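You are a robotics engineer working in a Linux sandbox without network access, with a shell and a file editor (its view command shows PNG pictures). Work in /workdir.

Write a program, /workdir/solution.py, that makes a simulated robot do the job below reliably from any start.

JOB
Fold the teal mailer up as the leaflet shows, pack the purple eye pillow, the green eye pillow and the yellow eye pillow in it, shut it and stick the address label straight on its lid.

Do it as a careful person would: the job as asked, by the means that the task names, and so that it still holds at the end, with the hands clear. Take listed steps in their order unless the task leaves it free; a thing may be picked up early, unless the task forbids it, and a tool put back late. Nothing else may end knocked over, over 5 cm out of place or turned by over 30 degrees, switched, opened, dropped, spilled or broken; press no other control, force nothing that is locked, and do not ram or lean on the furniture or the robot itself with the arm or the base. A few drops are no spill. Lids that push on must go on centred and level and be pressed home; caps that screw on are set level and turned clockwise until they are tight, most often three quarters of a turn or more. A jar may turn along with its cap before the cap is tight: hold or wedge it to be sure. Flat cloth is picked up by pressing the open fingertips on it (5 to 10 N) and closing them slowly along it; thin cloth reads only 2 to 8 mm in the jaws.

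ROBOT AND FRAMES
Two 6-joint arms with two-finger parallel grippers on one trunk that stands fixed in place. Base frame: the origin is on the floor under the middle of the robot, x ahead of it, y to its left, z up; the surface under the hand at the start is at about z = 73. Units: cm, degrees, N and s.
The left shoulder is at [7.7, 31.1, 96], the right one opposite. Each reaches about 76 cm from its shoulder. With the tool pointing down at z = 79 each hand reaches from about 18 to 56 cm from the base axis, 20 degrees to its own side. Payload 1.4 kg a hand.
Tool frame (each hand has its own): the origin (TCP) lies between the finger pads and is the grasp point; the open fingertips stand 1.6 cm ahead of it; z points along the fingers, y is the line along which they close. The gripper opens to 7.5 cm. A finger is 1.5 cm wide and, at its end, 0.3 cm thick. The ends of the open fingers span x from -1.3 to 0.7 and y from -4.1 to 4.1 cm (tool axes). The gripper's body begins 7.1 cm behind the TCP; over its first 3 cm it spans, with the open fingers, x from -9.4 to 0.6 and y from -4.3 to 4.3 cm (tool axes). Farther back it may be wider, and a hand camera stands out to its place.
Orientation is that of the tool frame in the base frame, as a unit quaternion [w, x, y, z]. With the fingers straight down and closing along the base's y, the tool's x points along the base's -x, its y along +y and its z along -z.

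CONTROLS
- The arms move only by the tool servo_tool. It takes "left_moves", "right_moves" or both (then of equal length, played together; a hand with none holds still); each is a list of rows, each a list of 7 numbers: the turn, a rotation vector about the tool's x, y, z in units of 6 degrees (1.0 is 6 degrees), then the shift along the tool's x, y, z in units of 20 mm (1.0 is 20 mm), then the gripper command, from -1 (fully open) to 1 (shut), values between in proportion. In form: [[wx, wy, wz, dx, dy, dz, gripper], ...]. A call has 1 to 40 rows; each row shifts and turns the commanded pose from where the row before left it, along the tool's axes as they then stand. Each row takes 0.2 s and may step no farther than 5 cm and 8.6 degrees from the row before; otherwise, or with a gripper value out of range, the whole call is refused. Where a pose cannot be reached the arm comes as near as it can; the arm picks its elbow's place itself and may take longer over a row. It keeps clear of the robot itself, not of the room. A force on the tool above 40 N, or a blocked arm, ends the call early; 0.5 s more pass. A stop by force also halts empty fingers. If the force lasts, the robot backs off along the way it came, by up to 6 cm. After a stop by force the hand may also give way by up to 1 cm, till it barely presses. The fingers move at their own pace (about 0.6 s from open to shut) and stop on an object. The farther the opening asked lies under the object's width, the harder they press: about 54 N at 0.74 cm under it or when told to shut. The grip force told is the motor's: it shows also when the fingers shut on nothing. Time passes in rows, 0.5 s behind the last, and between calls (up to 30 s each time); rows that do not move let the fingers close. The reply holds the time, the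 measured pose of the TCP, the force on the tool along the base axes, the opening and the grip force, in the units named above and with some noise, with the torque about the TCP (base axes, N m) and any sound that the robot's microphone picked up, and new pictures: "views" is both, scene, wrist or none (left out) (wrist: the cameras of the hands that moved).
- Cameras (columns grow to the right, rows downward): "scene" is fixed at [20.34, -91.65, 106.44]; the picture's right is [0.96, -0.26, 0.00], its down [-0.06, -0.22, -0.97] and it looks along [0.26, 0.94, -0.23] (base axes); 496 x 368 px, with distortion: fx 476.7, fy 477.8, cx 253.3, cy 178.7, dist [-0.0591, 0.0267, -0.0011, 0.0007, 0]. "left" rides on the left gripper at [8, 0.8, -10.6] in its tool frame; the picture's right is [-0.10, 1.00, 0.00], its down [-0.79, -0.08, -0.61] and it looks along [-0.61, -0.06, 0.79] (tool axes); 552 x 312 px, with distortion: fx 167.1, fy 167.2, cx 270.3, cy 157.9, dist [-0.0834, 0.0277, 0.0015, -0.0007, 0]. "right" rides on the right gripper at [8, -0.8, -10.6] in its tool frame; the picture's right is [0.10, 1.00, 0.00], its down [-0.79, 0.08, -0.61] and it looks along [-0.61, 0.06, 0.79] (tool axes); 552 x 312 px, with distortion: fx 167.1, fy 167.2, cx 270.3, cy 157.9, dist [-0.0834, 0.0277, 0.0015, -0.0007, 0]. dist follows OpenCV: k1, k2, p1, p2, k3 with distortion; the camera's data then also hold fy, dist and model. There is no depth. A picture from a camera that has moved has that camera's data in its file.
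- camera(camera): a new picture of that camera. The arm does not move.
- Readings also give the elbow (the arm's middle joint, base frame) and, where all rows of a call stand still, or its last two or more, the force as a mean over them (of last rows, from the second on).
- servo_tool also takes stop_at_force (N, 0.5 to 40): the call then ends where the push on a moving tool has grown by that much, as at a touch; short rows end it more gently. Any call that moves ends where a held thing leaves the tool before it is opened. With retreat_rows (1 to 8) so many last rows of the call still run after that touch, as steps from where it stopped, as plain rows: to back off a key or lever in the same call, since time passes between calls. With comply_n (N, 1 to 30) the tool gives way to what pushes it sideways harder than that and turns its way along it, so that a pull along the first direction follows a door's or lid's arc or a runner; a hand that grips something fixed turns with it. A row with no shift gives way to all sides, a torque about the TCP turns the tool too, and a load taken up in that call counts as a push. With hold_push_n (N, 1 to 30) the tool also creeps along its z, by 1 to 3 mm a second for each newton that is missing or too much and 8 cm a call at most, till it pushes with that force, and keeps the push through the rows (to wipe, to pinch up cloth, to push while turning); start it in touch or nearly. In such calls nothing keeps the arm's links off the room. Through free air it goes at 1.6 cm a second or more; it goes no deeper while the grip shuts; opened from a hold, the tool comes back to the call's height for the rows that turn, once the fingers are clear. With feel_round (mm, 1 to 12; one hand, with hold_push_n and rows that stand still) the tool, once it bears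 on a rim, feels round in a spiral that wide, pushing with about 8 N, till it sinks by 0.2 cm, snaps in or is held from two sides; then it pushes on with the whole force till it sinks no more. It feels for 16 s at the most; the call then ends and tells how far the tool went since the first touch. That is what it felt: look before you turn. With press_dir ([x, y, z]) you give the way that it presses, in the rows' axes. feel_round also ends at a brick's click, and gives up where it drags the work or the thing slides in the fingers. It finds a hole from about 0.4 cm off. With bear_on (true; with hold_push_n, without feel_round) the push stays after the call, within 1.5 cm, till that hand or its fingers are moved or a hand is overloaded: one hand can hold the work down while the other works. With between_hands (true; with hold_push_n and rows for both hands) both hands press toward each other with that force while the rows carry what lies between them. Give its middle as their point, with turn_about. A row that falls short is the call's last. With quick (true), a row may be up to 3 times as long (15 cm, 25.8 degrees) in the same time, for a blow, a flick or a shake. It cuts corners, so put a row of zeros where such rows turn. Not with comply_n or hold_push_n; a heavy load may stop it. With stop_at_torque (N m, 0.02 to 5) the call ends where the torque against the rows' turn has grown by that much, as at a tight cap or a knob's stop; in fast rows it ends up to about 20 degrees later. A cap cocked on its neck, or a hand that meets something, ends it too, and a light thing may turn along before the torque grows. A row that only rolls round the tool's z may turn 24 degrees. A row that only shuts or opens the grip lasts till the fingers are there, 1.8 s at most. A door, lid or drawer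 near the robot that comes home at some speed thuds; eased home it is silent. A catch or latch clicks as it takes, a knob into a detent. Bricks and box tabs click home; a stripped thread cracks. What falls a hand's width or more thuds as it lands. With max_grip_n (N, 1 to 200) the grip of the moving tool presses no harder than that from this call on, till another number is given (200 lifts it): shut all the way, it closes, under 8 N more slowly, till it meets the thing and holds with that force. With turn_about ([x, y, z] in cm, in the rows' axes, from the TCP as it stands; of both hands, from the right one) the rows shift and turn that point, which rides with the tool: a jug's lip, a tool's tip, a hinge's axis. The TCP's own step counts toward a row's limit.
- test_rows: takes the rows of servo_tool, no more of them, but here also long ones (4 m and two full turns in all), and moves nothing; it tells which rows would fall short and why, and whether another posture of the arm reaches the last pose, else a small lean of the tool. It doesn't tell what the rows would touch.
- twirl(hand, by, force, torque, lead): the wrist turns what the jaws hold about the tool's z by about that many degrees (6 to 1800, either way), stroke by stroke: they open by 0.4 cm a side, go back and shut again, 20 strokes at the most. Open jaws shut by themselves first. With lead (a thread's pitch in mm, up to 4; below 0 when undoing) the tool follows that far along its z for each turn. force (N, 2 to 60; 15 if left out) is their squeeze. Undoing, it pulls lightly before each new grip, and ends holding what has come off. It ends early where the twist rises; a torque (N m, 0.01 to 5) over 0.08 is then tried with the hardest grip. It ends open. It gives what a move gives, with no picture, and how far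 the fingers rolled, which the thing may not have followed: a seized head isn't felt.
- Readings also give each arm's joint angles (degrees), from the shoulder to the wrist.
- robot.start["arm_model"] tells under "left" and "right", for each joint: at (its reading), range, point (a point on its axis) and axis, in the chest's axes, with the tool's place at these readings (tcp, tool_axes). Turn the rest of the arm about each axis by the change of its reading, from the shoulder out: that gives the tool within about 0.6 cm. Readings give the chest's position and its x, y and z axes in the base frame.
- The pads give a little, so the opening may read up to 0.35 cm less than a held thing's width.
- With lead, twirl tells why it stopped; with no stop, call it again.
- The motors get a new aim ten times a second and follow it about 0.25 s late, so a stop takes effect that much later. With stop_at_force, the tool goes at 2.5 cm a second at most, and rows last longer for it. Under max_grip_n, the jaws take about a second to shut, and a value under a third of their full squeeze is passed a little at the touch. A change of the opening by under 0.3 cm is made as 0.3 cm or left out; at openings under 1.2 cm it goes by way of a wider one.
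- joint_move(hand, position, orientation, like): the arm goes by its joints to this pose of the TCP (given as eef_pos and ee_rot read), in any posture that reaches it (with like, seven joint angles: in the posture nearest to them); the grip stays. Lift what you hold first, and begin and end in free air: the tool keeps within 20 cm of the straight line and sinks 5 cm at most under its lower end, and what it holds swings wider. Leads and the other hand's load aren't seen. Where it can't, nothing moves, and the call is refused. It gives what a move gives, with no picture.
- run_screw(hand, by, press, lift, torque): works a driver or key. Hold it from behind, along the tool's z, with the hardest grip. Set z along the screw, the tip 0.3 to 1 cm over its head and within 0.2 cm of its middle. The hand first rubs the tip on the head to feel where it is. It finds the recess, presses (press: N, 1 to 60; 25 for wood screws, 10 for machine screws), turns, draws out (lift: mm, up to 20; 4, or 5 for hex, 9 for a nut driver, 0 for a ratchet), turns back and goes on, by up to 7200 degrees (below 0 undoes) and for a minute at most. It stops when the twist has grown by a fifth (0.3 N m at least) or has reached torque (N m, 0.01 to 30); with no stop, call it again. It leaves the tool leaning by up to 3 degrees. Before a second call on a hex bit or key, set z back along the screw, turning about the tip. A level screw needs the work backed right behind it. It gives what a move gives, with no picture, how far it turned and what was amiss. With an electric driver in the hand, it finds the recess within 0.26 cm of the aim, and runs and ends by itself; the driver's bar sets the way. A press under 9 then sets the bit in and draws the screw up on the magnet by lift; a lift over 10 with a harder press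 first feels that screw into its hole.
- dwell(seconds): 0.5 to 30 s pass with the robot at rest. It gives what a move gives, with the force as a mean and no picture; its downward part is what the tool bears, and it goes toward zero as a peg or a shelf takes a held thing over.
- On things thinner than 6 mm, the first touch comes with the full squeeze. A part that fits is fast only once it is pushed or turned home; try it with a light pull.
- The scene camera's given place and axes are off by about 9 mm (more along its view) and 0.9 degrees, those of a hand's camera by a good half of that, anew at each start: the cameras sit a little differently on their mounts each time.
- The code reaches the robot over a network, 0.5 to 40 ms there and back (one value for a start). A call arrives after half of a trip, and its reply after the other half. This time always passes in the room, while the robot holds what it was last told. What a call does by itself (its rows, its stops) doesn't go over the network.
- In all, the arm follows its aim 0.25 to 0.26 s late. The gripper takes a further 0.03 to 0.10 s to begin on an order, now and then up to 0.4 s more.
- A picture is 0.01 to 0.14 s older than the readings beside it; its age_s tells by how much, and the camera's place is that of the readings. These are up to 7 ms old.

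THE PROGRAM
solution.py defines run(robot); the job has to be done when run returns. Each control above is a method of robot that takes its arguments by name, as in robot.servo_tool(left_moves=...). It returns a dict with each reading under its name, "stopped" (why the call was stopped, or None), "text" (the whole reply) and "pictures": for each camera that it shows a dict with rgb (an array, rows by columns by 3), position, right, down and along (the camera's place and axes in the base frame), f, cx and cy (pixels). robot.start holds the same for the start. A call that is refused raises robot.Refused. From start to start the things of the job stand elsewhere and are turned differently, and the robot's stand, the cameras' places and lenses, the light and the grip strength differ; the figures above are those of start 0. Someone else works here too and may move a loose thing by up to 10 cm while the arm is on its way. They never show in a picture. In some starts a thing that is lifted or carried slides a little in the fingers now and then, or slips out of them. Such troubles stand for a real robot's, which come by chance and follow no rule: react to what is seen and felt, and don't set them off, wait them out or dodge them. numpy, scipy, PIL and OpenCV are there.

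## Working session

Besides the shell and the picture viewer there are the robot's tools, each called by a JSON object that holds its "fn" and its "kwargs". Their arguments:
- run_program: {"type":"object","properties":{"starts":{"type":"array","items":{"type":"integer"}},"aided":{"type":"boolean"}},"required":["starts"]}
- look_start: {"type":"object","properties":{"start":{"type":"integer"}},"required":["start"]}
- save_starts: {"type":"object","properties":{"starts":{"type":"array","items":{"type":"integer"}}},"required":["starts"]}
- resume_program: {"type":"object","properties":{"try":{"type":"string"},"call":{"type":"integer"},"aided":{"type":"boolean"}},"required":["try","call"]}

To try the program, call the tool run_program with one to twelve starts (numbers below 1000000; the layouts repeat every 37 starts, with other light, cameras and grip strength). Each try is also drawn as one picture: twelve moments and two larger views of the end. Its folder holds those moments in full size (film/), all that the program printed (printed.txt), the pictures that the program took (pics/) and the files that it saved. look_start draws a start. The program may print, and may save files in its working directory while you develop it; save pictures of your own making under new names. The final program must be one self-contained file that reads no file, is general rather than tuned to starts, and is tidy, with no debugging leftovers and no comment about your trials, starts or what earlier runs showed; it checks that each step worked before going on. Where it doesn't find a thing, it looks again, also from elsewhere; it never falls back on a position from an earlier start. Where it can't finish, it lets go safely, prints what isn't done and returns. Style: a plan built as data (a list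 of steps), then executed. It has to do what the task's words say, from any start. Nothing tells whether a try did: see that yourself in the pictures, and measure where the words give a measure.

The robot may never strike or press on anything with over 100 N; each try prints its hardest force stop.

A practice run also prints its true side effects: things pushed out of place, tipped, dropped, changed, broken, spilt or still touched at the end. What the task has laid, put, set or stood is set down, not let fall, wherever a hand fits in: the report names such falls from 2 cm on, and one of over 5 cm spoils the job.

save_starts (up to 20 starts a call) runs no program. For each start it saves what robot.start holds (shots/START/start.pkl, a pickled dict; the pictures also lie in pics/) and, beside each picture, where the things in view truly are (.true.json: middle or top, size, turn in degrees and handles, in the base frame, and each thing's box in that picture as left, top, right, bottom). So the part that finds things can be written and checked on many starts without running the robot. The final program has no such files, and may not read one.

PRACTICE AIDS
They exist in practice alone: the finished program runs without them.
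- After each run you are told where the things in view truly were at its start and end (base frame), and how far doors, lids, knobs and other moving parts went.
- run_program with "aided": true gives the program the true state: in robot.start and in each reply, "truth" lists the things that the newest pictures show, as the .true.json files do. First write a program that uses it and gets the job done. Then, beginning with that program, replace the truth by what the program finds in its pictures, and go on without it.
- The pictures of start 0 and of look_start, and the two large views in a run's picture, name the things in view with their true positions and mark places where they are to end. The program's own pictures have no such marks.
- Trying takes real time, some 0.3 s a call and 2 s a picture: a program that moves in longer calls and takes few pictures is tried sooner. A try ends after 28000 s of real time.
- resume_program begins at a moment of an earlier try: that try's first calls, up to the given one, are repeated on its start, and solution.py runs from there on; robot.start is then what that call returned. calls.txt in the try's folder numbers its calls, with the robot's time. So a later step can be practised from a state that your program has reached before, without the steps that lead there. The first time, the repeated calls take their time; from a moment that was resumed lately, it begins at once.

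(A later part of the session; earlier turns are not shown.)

{"fn": "run_program", "kwargs": {"starts": [40,41,44,46,47,48,50,53,54,57,60,63], "aided": true}}

```text
start 40: the program ran to its end; ended at 900 s after 593 calls; force stops 1, the hardest at 40 N; side effects: none; picture: runs/106_start40/film.png
truly, at the start (base frame, cm): teal mailer middle [34.8, -10.9, 73.1], turned -100.0 degrees; eye pillow middle [26.4, 17.5, 73.9], turned 16.0 degrees; teal mailer inside top [35.2, -10.9, 73.3], turned -100.0 degrees; eye pillow middle [40.4, 30.9, 73.9], turned -179.0 degrees; eye pillow middle [56.2, 21.0, 73.9], turned -171.0 degrees; address label middle [48.4, -39.2, 80.5], turned -93.0 degrees; teal mailer front wall middle [25.0, -9.1, 73.1], turned to 0.0 degrees (shut 90.0, open 0.0); teal mailer right outer wall middle [32.3, -24.7, 73.1], turned to 0.0 degrees (shut 90.0, open 0.0); teal mailer back wall middle [44.5, -12.6, 73.1], turned to -0.0 degrees (shut 90.0, open 0.0); teal mailer right front ear middle [22.8, -22.5, 73.1], turned to -0.0 degrees (shut 90.0, open 0.0); teal mailer left inner wall middle [38.4, 10.0, 73.1], turned to 0.0 degrees (shut 90.0, open 0.0); teal mailer left front ear middle [27.5, 4.1, 73.1], turned to -0.0 degrees (shut 90.0, open 0.0); teal mailer left wall top middle [37.8, 6.6, 73.1], turned to 0.0 degrees (shut 90.0, open 0.0); teal mailer left outer wall middle [37.2, 3.0, 73.1], turned to 0.0 degrees (shut 90.0, open 0.0); teal mailer right wall top middle [31.7, -28.3, 73.1], turned to 0.0 degrees (shut 90.0, open 0.0); teal mailer right back ear middle [42.1, -25.8, 73.1], turned to 0.0 degrees (shut 90.0, open 0.0)
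truly, at the end (base frame, cm): address label middle [46.1, -1.8, 79.6], turned -78.0 degrees; foam insert middle [36.7, 43.5, 75.3], turned -89.0 degrees; teal mailer left wall top middle [41.8, 15.8, 77.8], turned to 47.6 degrees (shut 90.0, open 0.0); teal mailer left inner wall middle [42.4, 13.0, 79.6], turned to 64.2 degrees (shut 90.0, open 0.0); label feeder middle [52.3, -39.4, 76.7], turned -93.0 degrees; teal mailer left outer wall middle [42.3, 13.4, 75.3], turned to 41.2 degrees (shut 90.0, open 0.0); teal mailer left front ear middle [39.2, 9.9, 76.5], turned to 87.1 degrees (shut 90.0, open 0.0); greeting card middle [54.3, 42.5, 76.6], turned -90.0 degrees; teal mailer left lid wing middle [43.3, 9.4, 77.0], turned to 103.1 degrees (shut 90.0, open 0.0); teal mailer left back ear middle [46.4, 11.6, 76.2], turned to 87.8 degrees (shut 90.0, open 0.0); teal mailer right front ear middle [44.1, -10.6, 76.5], turned to 89.6 degrees (shut 90.0, open 0.0); card holder middle [54.2, 42.5, 73.9], turned -90.0 degrees; teal mailer right wall top middle [47.8, -9.8, 79.7], turned to 79.2 degrees (shut 90.0, open 0.0); lavender tube middle [54.2, 49.5, 76.8], turned -90.0 degrees; teal mailer right outer wall middle [47.9, -10.1, 76.4], turned to 89.7 degrees (shut 90.0, open 0.0); gift tray middle [36.7, 62.0, 75.1], turned -90.0 degrees
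truly, parts that move: teal mailer front wall turns from 90 (shut) to 0 (open) degrees: 0 at the start, 0 to 87.5 on the way, 86 at the end; teal mailer right outer wall turns from 90 (shut) to 0 (open) degrees: 0 at the start, -0.1 to 90.5 on the way, 89.7 at the end; teal mailer back wall turns from 90 (shut) to 0 (open) degrees: -0 at the start, -0.1 to 149.4 on the way, 91.2 at the end; teal mailer right front ear turns from 90 (shut) to 0 (open) degrees: -0 at the start, -0 to 168.7 on the way, 89.6 at the end; teal mailer left inner wall turns from 90 (shut) to 0 (open) degrees: 0 at the start, -0.3 to 110.5 on the way, 64.2 at the end; teal mailer left front ear turns from 90 (shut) to 0 (open) degrees: -0 at the start, -0 to 166.4 on the way, 87.1 at the end; teal mailer left wall top turns from 90 (shut) to 0 (open) degrees: 0 at the start, -0.2 to 99.3 on the way, 47.6 at the end; teal mailer left outer wall turns from 90 (shut) to 0 (open) degrees: 0 at the start, 0 to 90.4 on the way, 41.2 at the end

start 41: the program ran to its end; ended at 853 s after 550 calls; force stops 1, the hardest at 40 N; side effects: none; picture: runs/106_start41/film.png
truly, at the start (base frame, cm): teal mailer middle [40.0, -2.2, 73.1], turned -62.0 degrees; eye pillow middle [32.9, 31.2, 73.9], turned -14.0 degrees; teal mailer inside top [40.4, -2.0, 73.3], turned -62.0 degrees; eye pillow middle [44.0, 31.5, 73.9], turned -24.0 degrees; eye pillow middle [58.8, 30.9, 73.9], turned 99.0 degrees; address label middle [52.5, -35.7, 80.5], turned -58.0 degrees; tear bar middle [33.5, -58.0, 75.4], turned -90.0 degrees; guide rod middle [38.4, -58.0, 75.0], turned -90.0 degrees; bar holder middle [35.7, -58.0, 74.0], turned -90.0 degrees; foam insert middle [41.7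, 53.5, 75.3], turned -89.0 degrees; cheek plate middle [51.7, -54.6, 76.4], turned -90.0 degrees; teal mailer right front ear middle [37.6, -18.6, 73.1], turned to -0.0 degrees (shut 90.0, open 0.0); cheek plate middle [51.7, -58.2, 76.4], turned -90.0 degrees; label feeder middle [55.7, -33.7, 76.7], turned -58.0 degrees; cheek plate middle [51.7, -61.8, 76.4], turned 90.0 degrees; gift tray middle [41.7, 72.0, 75.1], turned -90.0 degrees
truly, at the end (base frame, cm): address label middle [47.9, -1.7, 79.6], turned -78.0 degrees; foam insert middle [41.7, 53.5, 75.3], turned -89.0 degrees; label feeder middle [55.7, -33.7, 76.7], turned -58.0 degrees; teal mailer left wall top middle [44.6, 9.8, 79.7], turned to 89.5 degrees (shut 90.0, open 0.0); tear bar middle [33.5, -58.0, 75.4], turned -90.0 degrees; teal mailer left outer wall middle [44.5, 10.1, 76.4], turned to 89.6 degrees (shut 90.0, open 0.0); guide rod middle [38.4, -58.0, 75.0], turned -90.0 degrees; teal mailer left inner wall middle [44.7, 9.4, 76.5], turned to 89.8 degrees (shut 90.0, open 0.0); bar holder middle [35.7, -58.0, 74.0], turned -90.0 degrees; teal mailer left lid wing middle [44.9, 8.5, 77.0], turned to 103.1 degrees (shut 90.0, open 0.0); teal mailer right wall top middle [50.2, -10.4, 79.7], turned to 81.9 degrees (shut 90.0, open 0.0); teal mailer right outer wall middle [50.3, -10.8, 76.4], turned to 89.6 degrees (shut 90.0, open 0.0); cheek plate middle [51.7, -54.6, 76.4], turned -90.0 degrees; teal mailer right inner wall middle [50.1, -10.1, 76.5], turned to 97.4 degrees (shut 90.0, open 0.0); cheek plate middle [51.7, -58.2, 76.4], turned -90.0 degrees; teal mailer front wall middle [40.9, -2.1, 76.4], turned to 89.2 degrees (shut 90.0, open 0.0)
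truly, parts that move: teal mailer right front ear turns from 90 (shut) to 0 (open) degrees: -0 at the start, -0 to 168.6 on the way, 89.6 at the end; teal mailer left inner wall turns from 90 (shut) to 0 (open) degrees: 0 at the start, -0.3 to 109 on the way, 89.8 at the end; teal mailer left wall top turns from 90 (shut) to 0 (open) degrees: 0 at the start, -0.3 to 99.5 on the way, 89.5 at the end; teal mailer left back ear turns from 90 (shut) to 0 (open) degrees: 0 at the start, -28.9 to 156.1 on the way, 89.6 at the end; teal mailer left outer wall turns from 90 (shut) to 0 (open) degrees: 0 at the start, 0 to 90.4 on the way, 89.6 at the end; teal mailer left lid wing turns from 90 (shut) to 0 (open) degrees: 0 at the start, -8.2 to 172 on the way, 103.1 at the end; teal mailer left front ear turns from 90 (shut) to 0 (open) degrees: -0 at the start, -0 to 163 on the way, 89.6 at the end; teal mailer right inner wall turns from 90 (shut) to 0 (open) degrees: 0 at the start, -0.1 to 125.3 on the way, 97.4 at the end

start 44: the program ran to its end; ended at 684 s after 491 calls; force stops 1, the hardest at 40 N; side effects: order box left front ear is still touched; order box left back ear is still touched; picture: runs/106_start44/film.png
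truly, at the start (base frame, cm): teal mailer middle [32.4, 4.1, 73.1], turned -83.0 degrees; eye pillow middle [28.4, 36.7, 73.9], turned 146.0 degrees; teal mailer inside top [32.8, 4.2, 73.3], turned -83.0 degrees; eye pillow middle [40.8, 33.3, 73.9], turned 5.0 degrees; eye pillow middle [58.0, 38.2, 73.9], turned -165.0 degrees; address label middle [55.4, -29.8, 80.5], turned -69.0 degrees; teal mailer front wall middle [22.6, 2.9, 73.1], turned to 0.0 degrees (shut 90.0, open 0.0); teal mailer right front ear middle [24.4, -10.5, 73.1], turned to -0.0 degrees (shut 90.0, open 0.0); teal mailer right outer wall middle [34.2, -9.9, 73.1], turned to 0.0 degrees (shut 90.0, open 0.0); teal mailer right wall top middle [34.6, -13.4, 73.1], turned to 0.0 degrees (shut 90.0, open 0.0); teal mailer back wall middle [42.2, 5.4, 73.1], turned to -0.0 degrees (shut 90.0, open 0.0); teal mailer left wall top middle [30.1, 21.7, 73.1], turned to 0.0 degrees (shut 90.0, open 0.0); teal mailer left front ear middle [20.9, 16.3, 73.1], turned to -0.0 degrees (shut 90.0, open 0.0); teal mailer left inner wall middle [29.7, 25.2, 73.1], turned to 0.0 degrees (shut 90.0, open 0.0); teal mailer left outer wall middle [30.6, 18.1, 73.1], turned to 0.0 degrees (shut 90.0, open 0.0); teal mailer right inner wall middle [35.1, -16.9, 73.1], turned to 0.0 degrees (shut 90.0, open 0.0)
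truly, at the end (base frame, cm): teal mailer middle [43.4, 7.3, 73.1], turned -86.0 degrees; eye pillow middle [28.4, 36.7, 73.9], turned 146.0 degrees; teal mailer inside top [43.8, 7.3, 73.3], turned -86.0 degrees; eye pillow middle [43.6, 43.6, 73.9], turned 0.0 degrees; eye pillow middle [58.0, 38.2, 73.9], turned -165.0 degrees; address label middle [55.4, -29.8, 80.5], turned -69.0 degrees; teal mailer left outer wall middle [42.5, 21.4, 73.2], turned to 0.2 degrees (shut 90.0, open 0.0); teal mailer left back ear middle [46.3, 18.1, 76.2], turned to 87.9 degrees (shut 90.0, open 0.0); teal mailer left front ear middle [38.9, 17.7, 76.4], turned to 87.2 degrees (shut 90.0, open 0.0); teal mailer left wall top middle [42.3, 25.0, 73.2], turned to 0.0 degrees (shut 90.0, open 0.0); teal mailer right inner wall middle [44.1, -4.9, 80.4], turned to 83.5 degrees (shut 90.0, open 0.0); teal mailer left inner wall middle [42.1, 28.5, 73.2], turned to -0.1 degrees (shut 90.0, open 0.0); teal mailer right wall top middle [44.3, -7.6, 78.6], turned to 17.3 degrees (shut 90.0, open 0.0); teal mailer right lid wing middle [51.3, -4.4, 86.2], turned to 1.6 degrees (shut 90.0, open 0.0); teal mailer right front ear middle [40.2, -3.4, 76.4], turned to 88.9 degrees (shut 90.0, open 0.0); teal mailer back wall middle [49.9, 7.7, 76.4], turned to 91.5 degrees (shut 90.0, open 0.0)
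truly, parts that move: teal mailer front wall turns from 90 (shut) to 0 (open) degrees: 0 at the start, 0 to 87.7 on the way, 87.2 at the end; teal mailer right front ear turns from 90 (shut) to 0 (open) degrees: -0 at the start, -0.2 to 169.8 on the way, 88.9 at the end; teal mailer right outer wall turns from 90 (shut) to 0 (open) degrees: 0 at the start, -0.1 to 90.4 on the way, 85.5 at the end; teal mailer right wall top turns from 90 (shut) to 0 (open) degrees: 0 at the start, -5.2 to 72.2 on the way, 17.3 at the end; teal mailer back wall turns from 90 (shut) to 0 (open) degrees: -0 at the start, -0.1 to 149.7 on the way, 91.5 at the end; teal mailer left wall top turns from 90 (shut) to 0 (open) degrees: 0 at the start, -0.2 to 0.5 on the way, 0 at the end; teal mailer left front ear turns from 90 (shut) to 0 (open) degrees: -0 at the start, -0 to 167.9 on the way, 87.2 at the end; teal mailer left inner wall turns from 90 (shut) to 0 (open) degrees: 0 at the start, -0.3 to 0 on the way, -0.1 at the end
gave up: fold the front and the right side

start 46: the program ran to its end; ended at 1030 s after 718 calls; force stops 0; side effects: none; picture: runs/106_start46/film.png
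truly, at the start (base frame, cm): teal mailer middle [39.8, -2.5, 73.1], turned -108.0 degrees; eye pillow middle [31.1, 26.7, 73.9], turned 9.0 degrees; teal mailer inside top [40.2, -2.6, 73.3], turned -108.0 degrees; eye pillow middle [46.9, 26.0, 73.9], turned 91.0 degrees; eye pillow middle [62.6, 20.0, 73.9], turned -7.0 degrees; address label middle [51.0, -43.6, 80.5], turned -61.0 degrees; teal mailer right front ear middle [26.3, -12.3, 73.1], turned to -0.0 degrees (shut 90.0, open 0.0); teal mailer right outer wall middle [35.4, -15.9, 73.1], turned to 0.0 degrees (shut 90.0, open 0.0); teal mailer right wall top middle [34.3, -19.3, 73.1], turned to 0.0 degrees (shut 90.0, open 0.0); teal mailer right inner wall middle [33.2, -22.7, 73.1], turned to 0.0 degrees (shut 90.0, open 0.0); foam insert middle [41.7, 48.5, 75.3], turned -89.0 degrees; teal mailer front wall middle [30.4, 0.6, 73.1], turned to 0.0 degrees (shut 90.0, open 0.0); teal mailer right back ear middle [44.9, -18.4, 73.1], turned to 0.0 degrees (shut 90.0, open 0.0); teal mailer back wall middle [49.2, -5.6, 73.1], turned to -0.0 degrees (shut 90.0, open 0.0); gift tray middle [41.7, 67.0, 75.1], turned -90.0 degrees; teal mailer right lid wing middle [54.9, -20.2, 73.1], turned to 0.0 degrees (shut 90.0, open 0.0)
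truly, at the end (base frame, cm): address label middle [46.7, 0.5, 79.6], turned -78.0 degrees; foam insert middle [41.9, 51.4, 75.3], turned -89.0 degrees; teal mailer left wall top middle [43.7, 12.4, 79.7], turned to 87.9 degrees (shut 90.0, open 0.0); teal mailer left outer wall middle [43.6, 12.7, 76.4], turned to 89.6 degrees (shut 90.0, open 0.0); label feeder middle [54.4, -41.8, 76.7], turned -61.0 degrees; teal mailer left inner wall middle [43.7, 12.0, 76.5], turned to 91.5 degrees (shut 90.0, open 0.0); teal mailer right wall top middle [47.9, -8.2, 79.7], turned to 90.0 degrees (shut 90.0, open 0.0); teal mailer right outer wall middle [48.0, -8.5, 76.4], turned to 89.6 degrees (shut 90.0, open 0.0); teal mailer right inner wall middle [47.9, -7.8, 76.4], turned to 89.4 degrees (shut 90.0, open 0.0); tear bar middle [33.5, -63.0, 75.4], turned -90.0 degrees; guide rod middle [38.4, -63.0, 75.0], turned -90.0 degrees; bar holder middle [35.7, -63.0, 74.0], turned -90.0 degrees; greeting card middle [59.3, 47.5, 76.6], turned -90.0 degrees; card holder middle [59.2, 47.5, 73.9], turned -90.0 degrees; teal mailer lid middle [45.8, 2.1, 79.4], turned to 90.9 degrees (shut 90.0, open 0.0); cheek plate middle [51.7, -59.6, 76.4], turned -90.0 degrees
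truly, parts that move: teal mailer right front ear turns from 90 (shut) to 0 (open) degrees: -0 at the start, -0.3 to 166.7 on the way, 89.6 at the end; teal mailer right outer wall turns from 90 (shut) to 0 (open) degrees: 0 at the start, -0.1 to 90.4 on the way, 89.6 at the end; teal mailer right wall top turns from 90 (shut) to 0 (open) degrees: 0 at the start, 0 to 98.9 on the way, 90 at the end; teal mailer right inner wall turns from 90 (shut) to 0 (open) degrees: 0 at the start, 0 to 105.8 on the way, 89.4 at the end; teal mailer front wall turns from 90 (shut) to 0 (open) degrees: 0 at the start, 0 to 89.5 on the way, 89.2 at the end; teal mailer right back ear turns from 90 (shut) to 0 (open) degrees: 0 at the start, -21 to 169.6 on the way, 89.6 at the end; teal mailer back wall turns from 90 (shut) to 0 (open) degrees: -0 at the start, -0.1 to 149.9 on the way, 91.1 at the end; teal mailer right lid wing turns from 90 (shut) to 0 (open) degrees: 0 at the start, -13 to 172 on the way, 94.1 at the end

start 47: the program ran to its end; ended at 888 s after 600 calls; force stops 2, the hardest at 40 N; side effects: none; picture: runs/106_start47/film.png
truly, at the start (base frame, cm): teal mailer middle [39.3, -5.0, 73.1], turned -81.0 degrees; eye pillow middle [32.2, 33.5, 73.9], turned 117.0 degrees; teal mailer inside top [39.7, -5.0, 73.3], turned -81.0 degrees; eye pillow middle [46.6, 35.2, 73.9], turned 22.0 degrees; eye pillow middle [61.9, 36.8, 73.9], turned -173.0 degrees; address label middle [56.3, -25.7, 80.5], turned -108.0 degrees; teal mailer left inner wall middle [35.9, 15.9, 73.1], turned to 0.0 degrees (shut 90.0, open 0.0); teal mailer front wall middle [29.5, -6.6, 73.1], turned to 0.0 degrees (shut 90.0, open 0.0); teal mailer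 left wall top middle [36.4, 12.4, 73.1], turned to 0.0 degrees (shut 90.0, open 0.0); teal mailer left front ear middle [27.5, 6.7, 73.1], turned to -0.0 degrees (shut 90.0, open 0.0); teal mailer right front ear middle [31.8, -19.9, 73.1], turned to -0.0 degrees (shut 90.0, open 0.0); teal mailer left outer wall middle [37.0, 8.9, 73.1], turned to 0.0 degrees (shut 90.0, open 0.0); teal mailer left back ear middle [46.8, 9.9, 73.1], turned to 0.0 degrees (shut 90.0, open 0.0); foam insert middle [41.7, 53.5, 75.3], turned -89.0 degrees; teal mailer right outer wall middle [41.5, -18.9, 73.1], turned to 0.0 degrees (shut 90.0, open 0.0); teal mailer right wall top middle [42.1, -22.5, 73.1], turned to 0.0 degrees (shut 90.0, open 0.0)
truly, at the end (base frame, cm): address label middle [43.4, -1.0, 79.7], turned -83.0 degrees; teal mailer left wall top middle [40.8, 16.5, 77.8], turned to 44.9 degrees (shut 90.0, open 0.0); teal mailer left inner wall middle [41.1, 13.7, 79.7], turned to 65.3 degrees (shut 90.0, open 0.0); teal mailer left outer wall middle [41.1, 14.1, 75.3], turned to 41.9 degrees (shut 90.0, open 0.0); foam insert middle [41.7, 53.5, 75.3], turned -89.0 degrees; teal mailer left front ear middle [37.5, 11.1, 76.5], turned to 87.1 degrees (shut 90.0, open 0.0); teal mailer right front ear middle [40.0, -9.9, 76.5], turned to 89.6 degrees (shut 90.0, open 0.0); teal mailer right wall top middle [43.8, -9.5, 79.7], turned to 87.5 degrees (shut 90.0, open 0.0); tear bar middle [33.5, -58.0, 75.4], turned -90.0 degrees; teal mailer left back ear middle [45.0, 11.9, 76.2], turned to 87.7 degrees (shut 90.0, open 0.0); guide rod middle [38.4, -58.0, 75.0], turned -90.0 degrees; teal mailer right outer wall middle [43.9, -9.8, 76.4], turned to 89.6 degrees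 (shut 90.0, open 0.0); bar holder middle [35.7, -58.0, 74.0], turned -90.0 degrees; teal mailer right inner wall middle [43.8, -9.1, 76.5], turned to 91.9 degrees (shut 90.0, open 0.0); label feeder middle [59.9, -26.8, 76.7], turned -108.0 degrees; cheek plate middle [51.7, -54.6, 76.4], turned -90.0 degrees
truly, parts that move: teal mailer left inner wall turns from 90 (shut) to 0 (open) degrees: 0 at the start, -0.4 to 111.1 on the way, 65.3 at the end; teal mailer front wall turns from 90 (shut) to 0 (open) degrees: 0 at the start, 0 to 87.2 on the way, 86 at the end; teal mailer left wall top turns from 90 (shut) to 0 (open) degrees: 0 at the start, -0.3 to 99.2 on the way, 44.9 at the end; teal mailer left front ear turns from 90 (shut) to 0 (open) degrees: -0 at the start, -0 to 166.4 on the way, 87.1 at the end; teal mailer right front ear turns from 90 (shut) to 0 (open) degrees: -0 at the start, -0 to 167.8 on the way, 89.6 at the end; teal mailer left outer wall turns from 90 (shut) to 0 (open) degrees: 0 at the start, 0 to 90.4 on the way, 41.9 at the end; teal mailer left back ear turns from 90 (shut) to 0 (open) degrees: 0 at the start, -29.5 to 163.1 on the way, 87.7 at the end; teal mailer right outer wall turns from 90 (shut) to 0 (open) degrees: 0 at the start, -0.1 to 90.4 on the way, 89.6 at the end

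start 48: the program ran to its end; ended at 845 s after 548 calls; force stops 1, the hardest at 40 N; side effects: none; picture: runs/106_start48/film.png
truly, at the start (base frame, cm): teal mailer middle [36.5, 5.3, 73.1], turned -59.0 degrees; eye pillow middle [27.5, 36.7, 73.9], turned -70.0 degrees; teal mailer inside top [36.9, 5.5, 73.3], turned -59.0 degrees; eye pillow middle [38.9, 34.5, 73.9], turned -6.0 degrees; eye pillow middle [53.2, 37.7, 73.9], turned -135.0 degrees; address label middle [45.9, -37.3, 80.5], turned -55.0 degrees; teal mailer left back ear middle [38.0, 21.9, 73.1], turned to 0.0 degrees (shut 90.0, open 0.0); teal mailer left lid wing middle [47.3, 25.9, 73.1], turned to 0.0 degrees (shut 90.0, open 0.0); teal mailer front wall middle [28.0, 0.3, 73.1], turned to 0.0 degrees (shut 90.0, open 0.0); teal mailer left wall top middle [27.5, 20.5, 73.1], turned to 0.0 degrees (shut 90.0, open 0.0); teal mailer left inner wall middle [25.6, 23.5, 73.1], turned to 0.0 degrees (shut 90.0, open 0.0); teal mailer left outer wall middle [29.3, 17.4, 73.1], turned to 0.0 degrees (shut 90.0, open 0.0); teal mailer right front ear middle [35.0, -11.3, 73.1], turned to -0.0 degrees (shut 90.0, open 0.0); teal mailer back wall middle [45.0, 10.4, 73.1], turned to -0.0 degrees (shut 90.0, open 0.0); teal mailer left front ear middle [21.2, 11.9, 73.1], turned to -0.0 degrees (shut 90.0, open 0.0); teal mailer right outer wall middle [43.7, -6.8, 73.1], turned to 0.0 degrees (shut 90.0, open 0.0)
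truly, at the end (base frame, cm): address label middle [47.8, 0.8, 79.6], turned -78.0 degrees; label feeder middle [49.0, -35.1, 76.7], turned -55.0 degrees; foam insert middle [36.7, 53.5, 75.3], turned -89.0 degrees; teal mailer left wall top middle [44.9, 12.7, 79.7], turned to 88.9 degrees (shut 90.0, open 0.0); teal mailer left outer wall middle [44.8, 13.0, 76.4], turned to 89.6 degrees (shut 90.0, open 0.0); teal mailer left inner wall middle [44.9, 12.3, 76.5], turned to 90.4 degrees (shut 90.0, open 0.0); guide rod middle [33.4, -58.0, 75.0], turned -90.0 degrees; tear bar middle [28.5, -58.0, 75.4], turned -90.0 degrees; cheek plate middle [46.7, -54.6, 76.4], turned -90.0 degrees; bar holder middle [30.7, -58.0, 74.0], turned -90.0 degrees; cheek plate middle [46.7, -58.2, 76.4], turned -90.0 degrees; greeting card middle [54.3, 52.5, 76.6], turned -90.0 degrees; teal mailer right wall top middle [49.5, -7.8, 79.7], turned to 88.5 degrees (shut 90.0, open 0.0); teal mailer right outer wall middle [49.5, -8.2, 76.4], turned to 89.6 degrees (shut 90.0, open 0.0); card holder middle [54.2, 52.5, 73.9], turned -90.0 degrees; teal mailer right inner wall middle [49.4, -7.5, 76.5], turned to 90.9 degrees (shut 90.0, open 0.0)
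truly, parts that move: teal mailer left back ear turns from 90 (shut) to 0 (open) degrees: 0 at the start, -28.9 to 160.7 on the way, 89.6 at the end; teal mailer left lid wing turns from 90 (shut) to 0 (open) degrees: 0 at the start, -9.1 to 172 on the way, 103.2 at the end; teal mailer front wall turns from 90 (shut) to 0 (open) degrees: 0 at the start, 0 to 89.5 on the way, 89.2 at the end; teal mailer left wall top turns from 90 (shut) to 0 (open) degrees: 0 at the start, -0.2 to 99.6 on the way, 88.9 at the end; teal mailer left inner wall turns from 90 (shut) to 0 (open) degrees: 0 at the start, -0.1 to 109.7 on the way, 90.4 at the end; teal mailer left outer wall turns from 90 (shut) to 0 (open) degrees: 0 at the start, 0 to 90.4 on the way, 89.6 at the end; teal mailer right front ear turns from 90 (shut) to 0 (open) degrees: -0 at the start, -0.1 to 165.2 on the way, 89.6 at the end; teal mailer back wall turns from 90 (shut) to 0 (open) degrees: -0 at the start, -0.1 to 149.4 on the way, 91.1 at the end

start 50: the program ran to its end; ended at 687 s after 505 calls; force stops 0; side effects: order box is still touched; order box left front ear is still touched; order box left back ear is still touched; order box left side is still touched; picture: runs/106_start50/film.png
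truly, at the start (base frame, cm): teal mailer middle [37.0, -2.6, 73.1], turned -97.0 degrees; eye pillow middle [27.6, 24.1, 73.9], turned -179.0 degrees; teal mailer inside top [37.4, -2.7, 73.3], turned -97.0 degrees; eye pillow middle [56.9, 20.0, 73.9], turned 16.0 degrees; eye pillow middle [44.4, 24.1, 73.9], turned 70.0 degrees; address label middle [45.3, -45.7, 80.5], turned -53.0 degrees; teal mailer right outer wall middle [35.3, -16.6, 73.1], turned to 0.0 degrees (shut 90.0, open 0.0); teal mailer right front ear middle [25.7, -14.8, 73.1], turned to -0.0 degrees (shut 90.0, open 0.0); teal mailer front wall middle [27.2, -1.4, 73.1], turned to 0.0 degrees (shut 90.0, open 0.0); teal mailer right wall top middle [34.9, -20.2, 73.1], turned to 0.0 degrees (shut 90.0, open 0.0); foam insert middle [36.7, 43.5, 75.3], turned -89.0 degrees; teal mailer right inner wall middle [34.4, -23.7, 73.1], turned to 0.0 degrees (shut 90.0, open 0.0); teal mailer right back ear middle [45.1, -17.2, 73.1], turned to 0.0 degrees (shut 90.0, open 0.0); teal mailer back wall middle [46.8, -3.8, 73.1], turned to -0.0 degrees (shut 90.0, open 0.0); gift tray middle [36.7, 62.0, 75.1], turned -90.0 degrees; teal mailer left front ear middle [28.9, 11.9, 73.1], turned to -0.0 degrees (shut 90.0, open 0.0)
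truly, at the end (base frame, cm): teal mailer middle [41.5, 0.6, 73.2], turned -92.0 degrees; eye pillow middle [35.5, 34.1, 73.9], turned 179.0 degrees; teal mailer inside top [41.9, 0.6, 73.3], turned -92.0 degrees; eye pillow middle [52.9, 31.1, 73.9], turned 10.0 degrees; eye pillow middle [44.2, 34.9, 73.9], turned -3.0 degrees; address label middle [45.3, -45.7, 80.5], turned -53.0 degrees; teal mailer left outer wall middle [42.1, 14.7, 73.2], turned to 0.4 degrees (shut 90.0, open 0.0); teal mailer left front ear middle [38.1, 11.4, 76.5], turned to 87.9 degrees (shut 90.0, open 0.0); teal mailer left back ear middle [45.6, 11.0, 76.2], turned to 88.0 degrees (shut 90.0, open 0.0); teal mailer left wall top middle [42.3, 18.3, 73.2], turned to -0.0 degrees (shut 90.0, open 0.0); teal mailer right lid wing middle [47.3, -11.8, 86.3], turned to 0.4 degrees (shut 90.0, open 0.0); teal mailer left inner wall middle [42.5, 21.8, 73.2], turned to -0.0 degrees (shut 90.0, open 0.0); teal mailer right inner wall middle [40.9, -15.0, 78.7], turned to 76.3 degrees (shut 90.0, open 0.0); teal mailer right front ear middle [37.2, -9.9, 76.6], turned to 86.7 degrees (shut 90.0, open 0.0); teal mailer front wall middle [34.6, 0.9, 76.4], turned to 85.2 degrees (shut 90.0, open 0.0); teal mailer back wall middle [48.1, 0.3, 76.4], turned to 91.1 degrees (shut 90.0, open 0.0)
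truly, parts that move: teal mailer right outer wall turns from 90 (shut) to 0 (open) degrees: 0 at the start, -0.1 to 87.6 on the way, 13.7 at the end; teal mailer right front ear turns from 90 (shut) to 0 (open) degrees: -0 at the start, -0.3 to 166.4 on the way, 86.7 at the end; teal mailer front wall turns from 90 (shut) to 0 (open) degrees: 0 at the start, 0 to 87.7 on the way, 85.2 at the end; teal mailer right wall top turns from 90 (shut) to 0 (open) degrees: 0 at the start, -6.7 to 114.4 on the way, 26.9 at the end; teal mailer right inner wall turns from 90 (shut) to 0 (open) degrees: 0 at the start, -5.1 to 138.5 on the way, 76.3 at the end; teal mailer right back ear turns from 90 (shut) to 0 (open) degrees: 0 at the start, -26.7 to 164.8 on the way, 86.4 at the end; teal mailer back wall turns from 90 (shut) to 0 (open) degrees: -0 at the start, -0.1 to 148.5 on the way, 91.1 at the end; teal mailer left front ear turns from 90 (shut) to 0 (open) degrees: -0 at the start, -0 to 162 on the way, 87.9 at the end
gave up: fold the front and the right side

start 53: the program ran to its end; ended at 256 s after 176 calls; force stops 0; side effects: none; picture: runs/106_start53/film.png
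truly, at the start (base frame, cm): teal mailer middle [31.7, -3.7, 73.1], turned -119.0 degrees; eye pillow middle [25.3, 25.6, 73.9], turned -19.0 degrees; teal mailer inside top [32.0, -3.9, 73.3], turned -119.0 degrees; eye pillow middle [38.6, 28.1, 73.9], turned -151.0 degrees; eye pillow middle [54.5, 23.6, 73.9], turned -142.0 degrees; address label middle [50.6, -38.9, 80.5], turned -115.0 degrees; teal mailer left inner wall middle [41.9, 14.9, 73.1], turned to 0.0 degrees (shut 90.0, open 0.0); teal mailer left wall top middle [40.2, 11.8, 73.1], turned to 0.0 degrees (shut 90.0, open 0.0); teal mailer left front ear middle [29.6, 12.8, 73.1], turned to -0.0 degrees (shut 90.0, open 0.0); teal mailer left outer wall middle [38.5, 8.6, 73.1], turned to 0.0 degrees (shut 90.0, open 0.0); teal mailer left back ear middle [46.7, 3.4, 73.1], turned to 0.0 degrees (shut 90.0, open 0.0); teal mailer front wall middle [23.0, 1.0, 73.1], turned to 0.0 degrees (shut 90.0, open 0.0); teal mailer right outer wall middle [24.9, -16.1, 73.1], turned to 0.0 degrees (shut 90.0, open 0.0); teal mailer right front ear middle [16.6, -10.9, 73.1], turned to -0.0 degrees (shut 90.0, open 0.0); teal mailer right wall top middle [23.2, -19.2, 73.1], turned to 0.0 degrees (shut 90.0, open 0.0); teal mailer back wall middle [40.4, -8.5, 73.1], turned to -0.0 degrees (shut 90.0, open 0.0)
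truly, at the end (base frame, cm): teal mailer middle [33.2, -8.1, 73.1], turned -89.0 degrees; eye pillow middle [25.3, 25.6, 73.9], turned -19.0 degrees; teal mailer inside top [33.6, -8.1, 73.3], turned -89.0 degrees; eye pillow middle [44.0, 31.0, 73.9], turned 180.0 degrees; eye pillow middle [35.4, 33.0, 73.9], turned -170.0 degrees; address label middle [50.6, -38.9, 80.5], turned -115.0 degrees; teal mailer left back ear middle [42.7, 5.6, 73.2], turned to 1.0 degrees (shut 90.0, open 0.0); teal mailer left inner wall middle [32.8, 13.1, 73.2], turned to -0.1 degrees (shut 90.0, open 0.0); teal mailer left wall top middle [32.8, 9.6, 73.2], turned to -0.0 degrees (shut 90.0, open 0.0); teal mailer right outer wall middle [33.5, -22.2, 73.2], turned to 0.2 degrees (shut 90.0, open 0.0); teal mailer right front ear middle [23.7, -21.8, 73.2], turned to 0.8 degrees (shut 90.0, open 0.0); teal mailer left outer wall middle [32.9, 6.0, 73.2], turned to 0.1 degrees (shut 90.0, open 0.0); teal mailer right wall top middle [33.5, -25.8, 73.2], turned to 0.3 degrees (shut 90.0, open 0.0); teal mailer left lid wing middle [52.5, 4.0, 75.4], turned to 37.1 degrees (shut 90.0, open 0.0); teal mailer right inner wall middle [33.6, -29.3, 73.2], turned to -0.0 degrees (shut 90.0, open 0.0); teal mailer front wall middle [23.3, -8.3, 73.2], turned to 0.3 degrees (shut 90.0, open 0.0)
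truly, parts that move: teal mailer left inner wall turns from 90 (shut) to 0 (open) degrees: 0 at the start, -0.2 to 0 on the way, -0.1 at the end; teal mailer left wall top turns from 90 (shut) to 0 (open) degrees: 0 at the start, -0.1 to 0.5 on the way, -0 at the end; teal mailer left front ear turns from 90 (shut) to 0 (open) degrees: -0 at the start, -0 to 0.2 on the way, 0.1 at the end; teal mailer left outer wall turns from 90 (shut) to 0 (open) degrees: 0 at the start, 0 to 0.5 on the way, 0.1 at the end; teal mailer left back ear turns from 90 (shut) to 0 (open) degrees: 0 at the start, 0 to 1.3 on the way, 1 at the end; teal mailer front wall turns from 90 (shut) to 0 (open) degrees: 0 at the start, 0 to 0.3 on the way, 0.3 at the end; teal mailer right outer wall turns from 90 (shut) to 0 (open) degrees: 0 at the start, 0 to 6.8 on the way, 0.2 at the end; teal mailer right front ear turns from 90 (shut) to 0 (open) degrees: -0 at the start, -0 to 6.4 on the way, 0.8 at the end
gave up: raise the back wall

start 54: the program ran to its end; ended at 553 s after 376 calls; force stops 0; side effects: none; picture: runs/106_start54/film.png
truly, at the start (base frame, cm): teal mailer middle [29.9, -15.7, 73.1], turned -89.0 degrees; eye pillow middle [23.2, 19.6, 73.9], turned 179.0 degrees; teal mailer inside top [30.3, -15.7, 73.3], turned -89.0 degrees; eye pillow middle [34.4, 22.9, 73.9], turned -10.0 degrees; eye pillow middle [46.2, 10.9, 73.9], turned -34.0 degrees; address label middle [42.8, -38.1, 80.5], turned -121.0 degrees; teal mailer left inner wall middle [29.7, 5.5, 73.1], turned to 0.0 degrees (shut 90.0, open 0.0); teal mailer left wall top middle [29.7, 2.0, 73.1], turned to 0.0 degrees (shut 90.0, open 0.0); teal mailer left outer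 wall middle [29.8, -1.6, 73.1], turned to 0.0 degrees (shut 90.0, open 0.0); teal mailer left back ear middle [39.5, -2.1, 73.1], turned to 0.0 degrees (shut 90.0, open 0.0); teal mailer left front ear middle [20.0, -2.3, 73.1], turned to -0.0 degrees (shut 90.0, open 0.0); teal mailer front wall middle [20.0, -15.8, 73.1], turned to 0.0 degrees (shut 90.0, open 0.0); teal mailer back wall middle [39.8, -15.6, 73.1], turned to -0.0 degrees (shut 90.0, open 0.0); teal mailer left lid wing middle [49.6, -3.3, 73.1], turned to 0.0 degrees (shut 90.0, open 0.0); teal mailer right outer wall middle [30.1, -29.8, 73.1], turned to 0.0 degrees (shut 90.0, open 0.0); teal mailer right front ear middle [20.3, -29.3, 73.1], turned to -0.0 degrees (shut 90.0, open 0.0)
truly, at the end (base frame, cm): teal mailer middle [39.7, -14.8, 77.7], turned -171.0 degrees; eye pillow middle [52.0, 30.9, 73.9], turned 178.0 degrees; teal mailer inside top [39.8, -15.2, 77.6], turned -171.0 degrees; eye pillow middle [34.7, 33.1, 73.9], turned -180.0 degrees; eye pillow middle [43.4, 31.8, 73.9], turned -179.0 degrees; address label middle [42.8, -38.1, 80.5], turned -121.0 degrees; teal mailer right front ear middle [27.9, -14.6, 85.3], turned to 67.6 degrees (shut 90.0, open 0.0); teal mailer front wall middle [38.9, -10.1, 85.5], turned to 47.3 degrees (shut 90.0, open 0.0); teal mailer right outer wall middle [26.8, -18.3, 79.2], turned to 41.4 degrees (shut 90.0, open 0.0); teal mailer right inner wall middle [27.1, -21.8, 82.9], turned to 53.5 degrees (shut 90.0, open 0.0); teal mailer right wall top middle [24.6, -20.4, 81.0], turned to 40.7 degrees (shut 90.0, open 0.0); teal mailer left front ear middle [49.9, -11.4, 85.4], turned to 87.6 degrees (shut 90.0, open 0.0); teal mailer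 right back ear middle [30.1, -22.5, 77.2], turned to 87.5 degrees (shut 90.0, open 0.0); teal mailer back wall middle [40.9, -22.4, 74.7], turned to 71.6 degrees (shut 90.0, open 0.0); teal mailer left outer wall middle [53.6, -12.6, 77.8], turned to -0.4 degrees (shut 90.0, open 0.0); teal mailer right lid wing middle [30.2, -32.8, 79.5], turned to -1.2 degrees (shut 90.0, open 0.0)
truly, parts that move: teal mailer left inner wall turns from 90 (shut) to 0 (open) degrees: 0 at the start, -0.3 to 0 on the way, -0.1 at the end; teal mailer left wall top turns from 90 (shut) to 0 (open) degrees: 0 at the start, -0.2 to 1 on the way, 0 at the end; teal mailer left outer wall turns from 90 (shut) to 0 (open) degrees: 0 at the start, -0.4 to 6.4 on the way, -0.4 at the end; teal mailer left back ear turns from 90 (shut) to 0 (open) degrees: 0 at the start, -29.7 to 158.5 on the way, 82.9 at the end; teal mailer left front ear turns from 90 (shut) to 0 (open) degrees: -0 at the start, -0 to 167.5 on the way, 87.6 at the end; teal mailer front wall turns from 90 (shut) to 0 (open) degrees: 0 at the start, 0 to 87.3 on the way, 47.3 at the end; teal mailer back wall turns from 90 (shut) to 0 (open) degrees: -0 at the start, -0.1 to 149.7 on the way, 71.6 at the end; teal mailer left lid wing turns from 90 (shut) to 0 (open) degrees: 0 at the start, 0 to 36.7 on the way, 11.3 at the end
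gave up: fold the front and the right side

start 57: the program ran to its end; ended at 213 s after 162 calls; force stops 0; side effects: none; picture: runs/106_start57/film.png
truly, at the start (base frame, cm): teal mailer middle [27.5, -1.3, 73.1], turned -94.0 degrees; eye pillow middle [21.7, 36.4, 73.9], turned 171.0 degrees; teal mailer inside top [27.9, -1.4, 73.3], turned -94.0 degrees; eye pillow middle [34.9, 35.5, 73.9], turned -31.0 degrees; eye pillow middle [44.3, 20.8, 73.9], turned 71.0 degrees; address label middle [45.9, -24.7, 80.5], turned -125.0 degrees; teal mailer right outer wall middle [26.5, -15.4, 73.1], turned to 0.0 degrees (shut 90.0, open 0.0); teal mailer back wall middle [37.4, -2.0, 73.1], turned to -0.0 degrees (shut 90.0, open 0.0); teal mailer front wall middle [17.6, -0.6, 73.1], turned to 0.0 degrees (shut 90.0, open 0.0); teal mailer right wall top middle [26.2, -19.0, 73.1], turned to 0.0 degrees (shut 90.0, open 0.0); teal mailer right back ear middle [36.3, -15.5, 73.1], turned to 0.0 degrees (shut 90.0, open 0.0); teal mailer right front ear middle [16.8, -14.1, 73.1], turned to -0.0 degrees (shut 90.0, open 0.0); teal mailer left inner wall middle [29.0, 19.8, 73.1], turned to 0.0 degrees (shut 90.0, open 0.0); teal mailer right inner wall middle [26.0, -22.5, 73.1], turned to 0.0 degrees (shut 90.0, open 0.0); teal mailer left wall top middle [28.8, 16.3, 73.1], turned to 0.0 degrees (shut 90.0, open 0.0); teal mailer left outer wall middle [28.5, 12.7, 73.1], turned to 0.0 degrees (shut 90.0, open 0.0)
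truly, at the end (base frame, cm): teal mailer middle [32.9, 5.6, 73.2], turned -85.0 degrees; eye pillow middle [21.7, 36.4, 73.9], turned 171.0 degrees; teal mailer inside top [33.3, 5.7, 73.3], turned -85.0 degrees; eye pillow middle [44.4, 43.5, 73.9], turned -180.0 degrees; eye pillow middle [35.6, 43.7, 73.9], turned 0.0 degrees; address label middle [45.9, -24.7, 80.5], turned -125.0 degrees; teal mailer right outer wall middle [34.1, -8.4, 73.2], turned to 0.1 degrees (shut 90.0, open 0.0); teal mailer right front ear middle [24.3, -8.6, 73.2], turned to 0.0 degrees (shut 90.0, open 0.0); teal mailer right wall top middle [34.4, -12.0, 73.2], turned to 0.4 degrees (shut 90.0, open 0.0); teal mailer right inner wall middle [34.6, -15.5, 73.2], turned to 0.0 degrees (shut 90.0, open 0.0); teal mailer front wall middle [23.1, 4.8, 73.2], turned to 0.1 degrees (shut 90.0, open 0.0); teal mailer right back ear middle [43.8, -7.0, 73.2], turned to 0.0 degrees (shut 90.0, open 0.0); teal mailer left wall top middle [31.5, 23.3, 73.2], turned to 0.7 degrees (shut 90.0, open 0.0); teal mailer left inner wall middle [31.2, 26.8, 73.2], turned to -0.0 degrees (shut 90.0, open 0.0); teal mailer left outer wall middle [31.7, 19.7, 73.2], turned to 0.0 degrees (shut 90.0, open 0.0); teal mailer left front ear middle [22.1, 18.3, 73.2], turned to 0.0 degrees (shut 90.0, open 0.0)
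truly, parts that move: teal mailer right outer wall turns from 90 (shut) to 0 (open) degrees: 0 at the start, 0 to 0.2 on the way, 0.1 at the end; teal mailer back wall turns from 90 (shut) to 0 (open) degrees: -0 at the start, -0.1 to -0 on the way, -0 at the end; teal mailer front wall turns from 90 (shut) to 0 (open) degrees: 0 at the start, 0 to 0.1 on the way, 0.1 at the end; teal mailer right wall top turns from 90 (shut) to 0 (open) degrees: 0 at the start, 0 to 0.4 on the way, 0.4 at the end; teal mailer right back ear turns from 90 (shut) to 0 (open) degrees: 0 at the start, 0 to 0 on the way, 0 at the end; teal mailer right front ear turns from 90 (shut) to 0 (open) degrees: -0 at the start, -0 to -0 on the way, 0 at the end; teal mailer left inner wall turns from 90 (shut) to 0 (open) degrees: 0 at the start, 0 to 0 on the way, -0 at the end; teal mailer right inner wall turns from 90 (shut) to 0 (open) degrees: 0 at the start, 0 to 0 on the way, 0 at the end
gave up: raise the back wall

start 60: the program ran to its end; ended at 879 s after 641 calls; force stops 1, the hardest at 40 N; side effects: order box right side is still touched; order box right inner is still touched; picture: runs/106_start60/film.png
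truly, at the start (base frame, cm): teal mailer middle [43.5, -7.7, 73.1], turned -117.0 degrees; eye pillow middle [37.7, 26.5, 73.9], turned -89.0 degrees; teal mailer inside top [43.9, -7.9, 73.3], turned -117.0 degrees; eye pillow middle [63.2, 25.2, 73.9], turned 35.0 degrees; eye pillow middle [64.9, 11.2, 73.9], turned 134.0 degrees; address label middle [61.7, -40.8, 80.5], turned -109.0 degrees; teal mailer left front ear middle [40.9, 8.8, 73.1], turned to -0.0 degrees (shut 90.0, open 0.0); tear bar middle [38.5, -73.0, 75.4], turned -90.0 degrees; guide rod middle [43.4, -73.0, 75.0], turned -90.0 degrees; teal mailer front wall middle [34.7, -3.3, 73.1], turned to 0.0 degrees (shut 90.0, open 0.0); bar holder middle [40.7, -73.0, 74.0], turned -90.0 degrees; teal mailer left outer wall middle [49.9, 4.9, 73.1], turned to 0.0 degrees (shut 90.0, open 0.0); teal mailer left wall top middle [51.5, 8.1, 73.1], turned to 0.0 degrees (shut 90.0, open 0.0); teal mailer left inner wall middle [53.1, 11.3, 73.1], turned to 0.0 degrees (shut 90.0, open 0.0); teal mailer right inner wall middle [34.0, -26.6, 73.1], turned to 0.0 degrees (shut 90.0, open 0.0); cheek plate middle [56.7, -69.6, 76.4], turned -90.0 degrees
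truly, at the end (base frame, cm): teal mailer middle [45.6, 0.1, 73.1], turned -90.0 degrees; eye pillow middle [46.3, 0.7, 74.2], turned -1.0 degrees; eye pillow middle [46.0, 0.5, 76.0], turned -1.0 degrees; eye pillow middle [46.3, 0.0, 77.8], turned -178.0 degrees; address label middle [61.7, -40.8, 80.5], turned -109.0 degrees; teal mailer right front ear middle [41.8, -10.4, 76.3], turned to 89.6 degrees (shut 90.0, open 0.0); teal mailer right inner wall middle [45.5, -10.1, 76.5], turned to 91.0 degrees (shut 90.0, open 0.0); teal mailer right outer wall middle [45.5, -10.7, 76.4], turned to 89.6 degrees (shut 90.0, open 0.0); teal mailer right wall top middle [45.5, -10.4, 79.7], turned to 89.4 degrees (shut 90.0, open 0.0); teal mailer left lid wing middle [50.3, 9.9, 86.4], turned to 88.2 degrees (shut 90.0, open 0.0); teal mailer left wall top middle [45.7, 10.6, 79.6], turned to 92.6 degrees (shut 90.0, open 0.0); teal mailer front wall middle [38.9, 0.2, 76.4], turned to 89.3 degrees (shut 90.0, open 0.0); teal mailer left outer wall middle [45.7, 11.0, 76.4], turned to 89.6 degrees (shut 90.0, open 0.0); teal mailer left inner wall middle [45.7, 10.3, 76.4], turned to 86.7 degrees (shut 90.0, open 0.0); teal mailer lid middle [52.7, 0.1, 86.1], turned to -2.5 degrees (shut 90.0, open 0.0); teal mailer right lid wing middle [52.6, -12.1, 86.3], turned to -0.8 degrees (shut 90.0, open 0.0)
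truly, parts that move: teal mailer left front ear turns from 90 (shut) to 0 (open) degrees: -0 at the start, -0 to 167 on the way, 89.6 at the end; teal mailer front wall turns from 90 (shut) to 0 (open) degrees: 0 at the start, -2.6 to 92 on the way, 89.3 at the end; teal mailer left outer wall turns from 90 (shut) to 0 (open) degrees: 0 at the start, 0 to 90.7 on the way, 89.6 at the end; teal mailer left wall top turns from 90 (shut) to 0 (open) degrees: 0 at the start, -4.5 to 99.5 on the way, 92.6 at the end; teal mailer left inner wall turns from 90 (shut) to 0 (open) degrees: 0 at the start, -5.7 to 107.6 on the way, 86.7 at the end; teal mailer right inner wall turns from 90 (shut) to 0 (open) degrees: 0 at the start, 0 to 108.3 on the way, 91 at the end; teal mailer right wall top turns from 90 (shut) to 0 (open) degrees: 0 at the start, 0 to 99.1 on the way, 89.4 at the end; teal mailer right outer wall turns from 90 (shut) to 0 (open) degrees: 0 at the start, -0.1 to 90.4 on the way, 89.6 at the end
gave up: fold the flaps of the lid

start 63: the program ran to its end; ended at 1016 s after 663 calls; force stops 1, the hardest at 40 N; side effects: none; picture: runs/106_start63/film.png
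truly, at the start (base frame, cm): teal mailer middle [35.0, -18.6, 73.1], turned -87.0 degrees; eye pillow middle [32.9, 18.4, 73.9], turned 103.0 degrees; teal mailer inside top [35.4, -18.6, 73.3], turned -87.0 degrees; eye pillow middle [45.9, 14.6, 73.9], turned 22.0 degrees; eye pillow middle [62.1, 10.5, 73.9], turned -14.0 degrees; address label middle [47.3, -52.5, 80.5], turned -98.0 degrees; teal mailer left inner wall middle [33.8, 2.6, 73.1], turned to 0.0 degrees (shut 90.0, open 0.0); teal mailer left wall top middle [34.0, -0.9, 73.1], turned to 0.0 degrees (shut 90.0, open 0.0); teal mailer left front ear middle [24.5, -5.6, 73.1], turned to -0.0 degrees (shut 90.0, open 0.0); teal mailer left outer wall middle [34.2, -4.5, 73.1], turned to 0.0 degrees (shut 90.0, open 0.0); teal mailer left back ear middle [44.0, -4.6, 73.1], turned to 0.0 degrees (shut 90.0, open 0.0); teal mailer front wall middle [25.1, -19.1, 73.1], turned to 0.0 degrees (shut 90.0, open 0.0); teal mailer right front ear middle [26.0, -32.6, 73.1], turned to -0.0 degrees (shut 90.0, open 0.0); teal mailer right outer wall middle [35.8, -32.7, 73.1], turned to 0.0 degrees (shut 90.0, open 0.0); teal mailer right wall top middle [36.0, -36.2, 73.1], turned to 0.0 degrees (shut 90.0, open 0.0); teal mailer back wall middle [44.9, -18.0, 73.1], turned to -0.0 degrees (shut 90.0, open 0.0)
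truly, at the end (base frame, cm): address label middle [45.8, 0.1, 79.6], turned -76.0 degrees; foam insert middle [41.7, 38.5, 75.3], turned -89.0 degrees; teal mailer left wall top middle [41.6, 17.1, 77.8], turned to 47.8 degrees (shut 90.0, open 0.0); teal mailer left inner wall middle [42.3, 14.3, 79.5], turned to 64.4 degrees (shut 90.0, open 0.0); teal mailer left outer wall middle [42.2, 14.7, 75.3], turned to 40.9 degrees (shut 90.0, open 0.0); teal mailer left front ear middle [39.1, 11.3, 76.4], turned to 86.6 degrees (shut 90.0, open 0.0); teal mailer left back ear middle [46.3, 12.9, 76.2], turned to 87.7 degrees (shut 90.0, open 0.0); gift tray middle [41.7, 57.0, 75.1], turned -90.0 degrees; teal mailer right front ear middle [44.1, -9.3, 76.4], turned to 89.6 degrees (shut 90.0, open 0.0); greeting card middle [59.3, 37.5, 76.6], turned -90.0 degrees; label feeder middle [51.1, -53.0, 76.7], turned -98.0 degrees; teal mailer right wall top middle [47.8, -8.4, 79.7], turned to 88.2 degrees (shut 90.0, open 0.0); card holder middle [59.2, 37.5, 73.9], turned -90.0 degrees; lavender tube middle [59.2, 44.5, 76.8], turned -90.0 degrees; teal mailer right outer wall middle [47.8, -8.8, 76.4], turned to 89.6 degrees (shut 90.0, open 0.0); teal mailer right inner wall middle [47.7, -8.1, 76.5], turned to 91.1 degrees (shut 90.0, open 0.0)
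truly, parts that move: teal mailer left inner wall turns from 90 (shut) to 0 (open) degrees: 0 at the start, -6.7 to 110.8 on the way, 64.4 at the end; teal mailer left wall top turns from 90 (shut) to 0 (open) degrees: 0 at the start, -5.8 to 99.4 on the way, 47.8 at the end; teal mailer left front ear turns from 90 (shut) to 0 (open) degrees: -0 at the start, -0 to 165.3 on the way, 86.6 at the end; teal mailer left outer wall turns from 90 (shut) to 0 (open) degrees: 0 at the start, -0.1 to 90.6 on the way, 40.9 at the end; teal mailer left back ear turns from 90 (shut) to 0 (open) degrees: 0 at the start, -30 to 160.7 on the way, 87.7 at the end; teal mailer front wall turns from 90 (shut) to 0 (open) degrees: 0 at the start, 0 to 87.8 on the way, 86.9 at the end; teal mailer right front ear turns from 90 (shut) to 0 (open) degrees: -0 at the start, -0 to 169 on the way, 89.6 at the end; teal mailer right outer wall turns from 90 (shut) to 0 (open) degrees: 0 at the start, -0.1 to 90.4 on the way, 89.6 at the end
```

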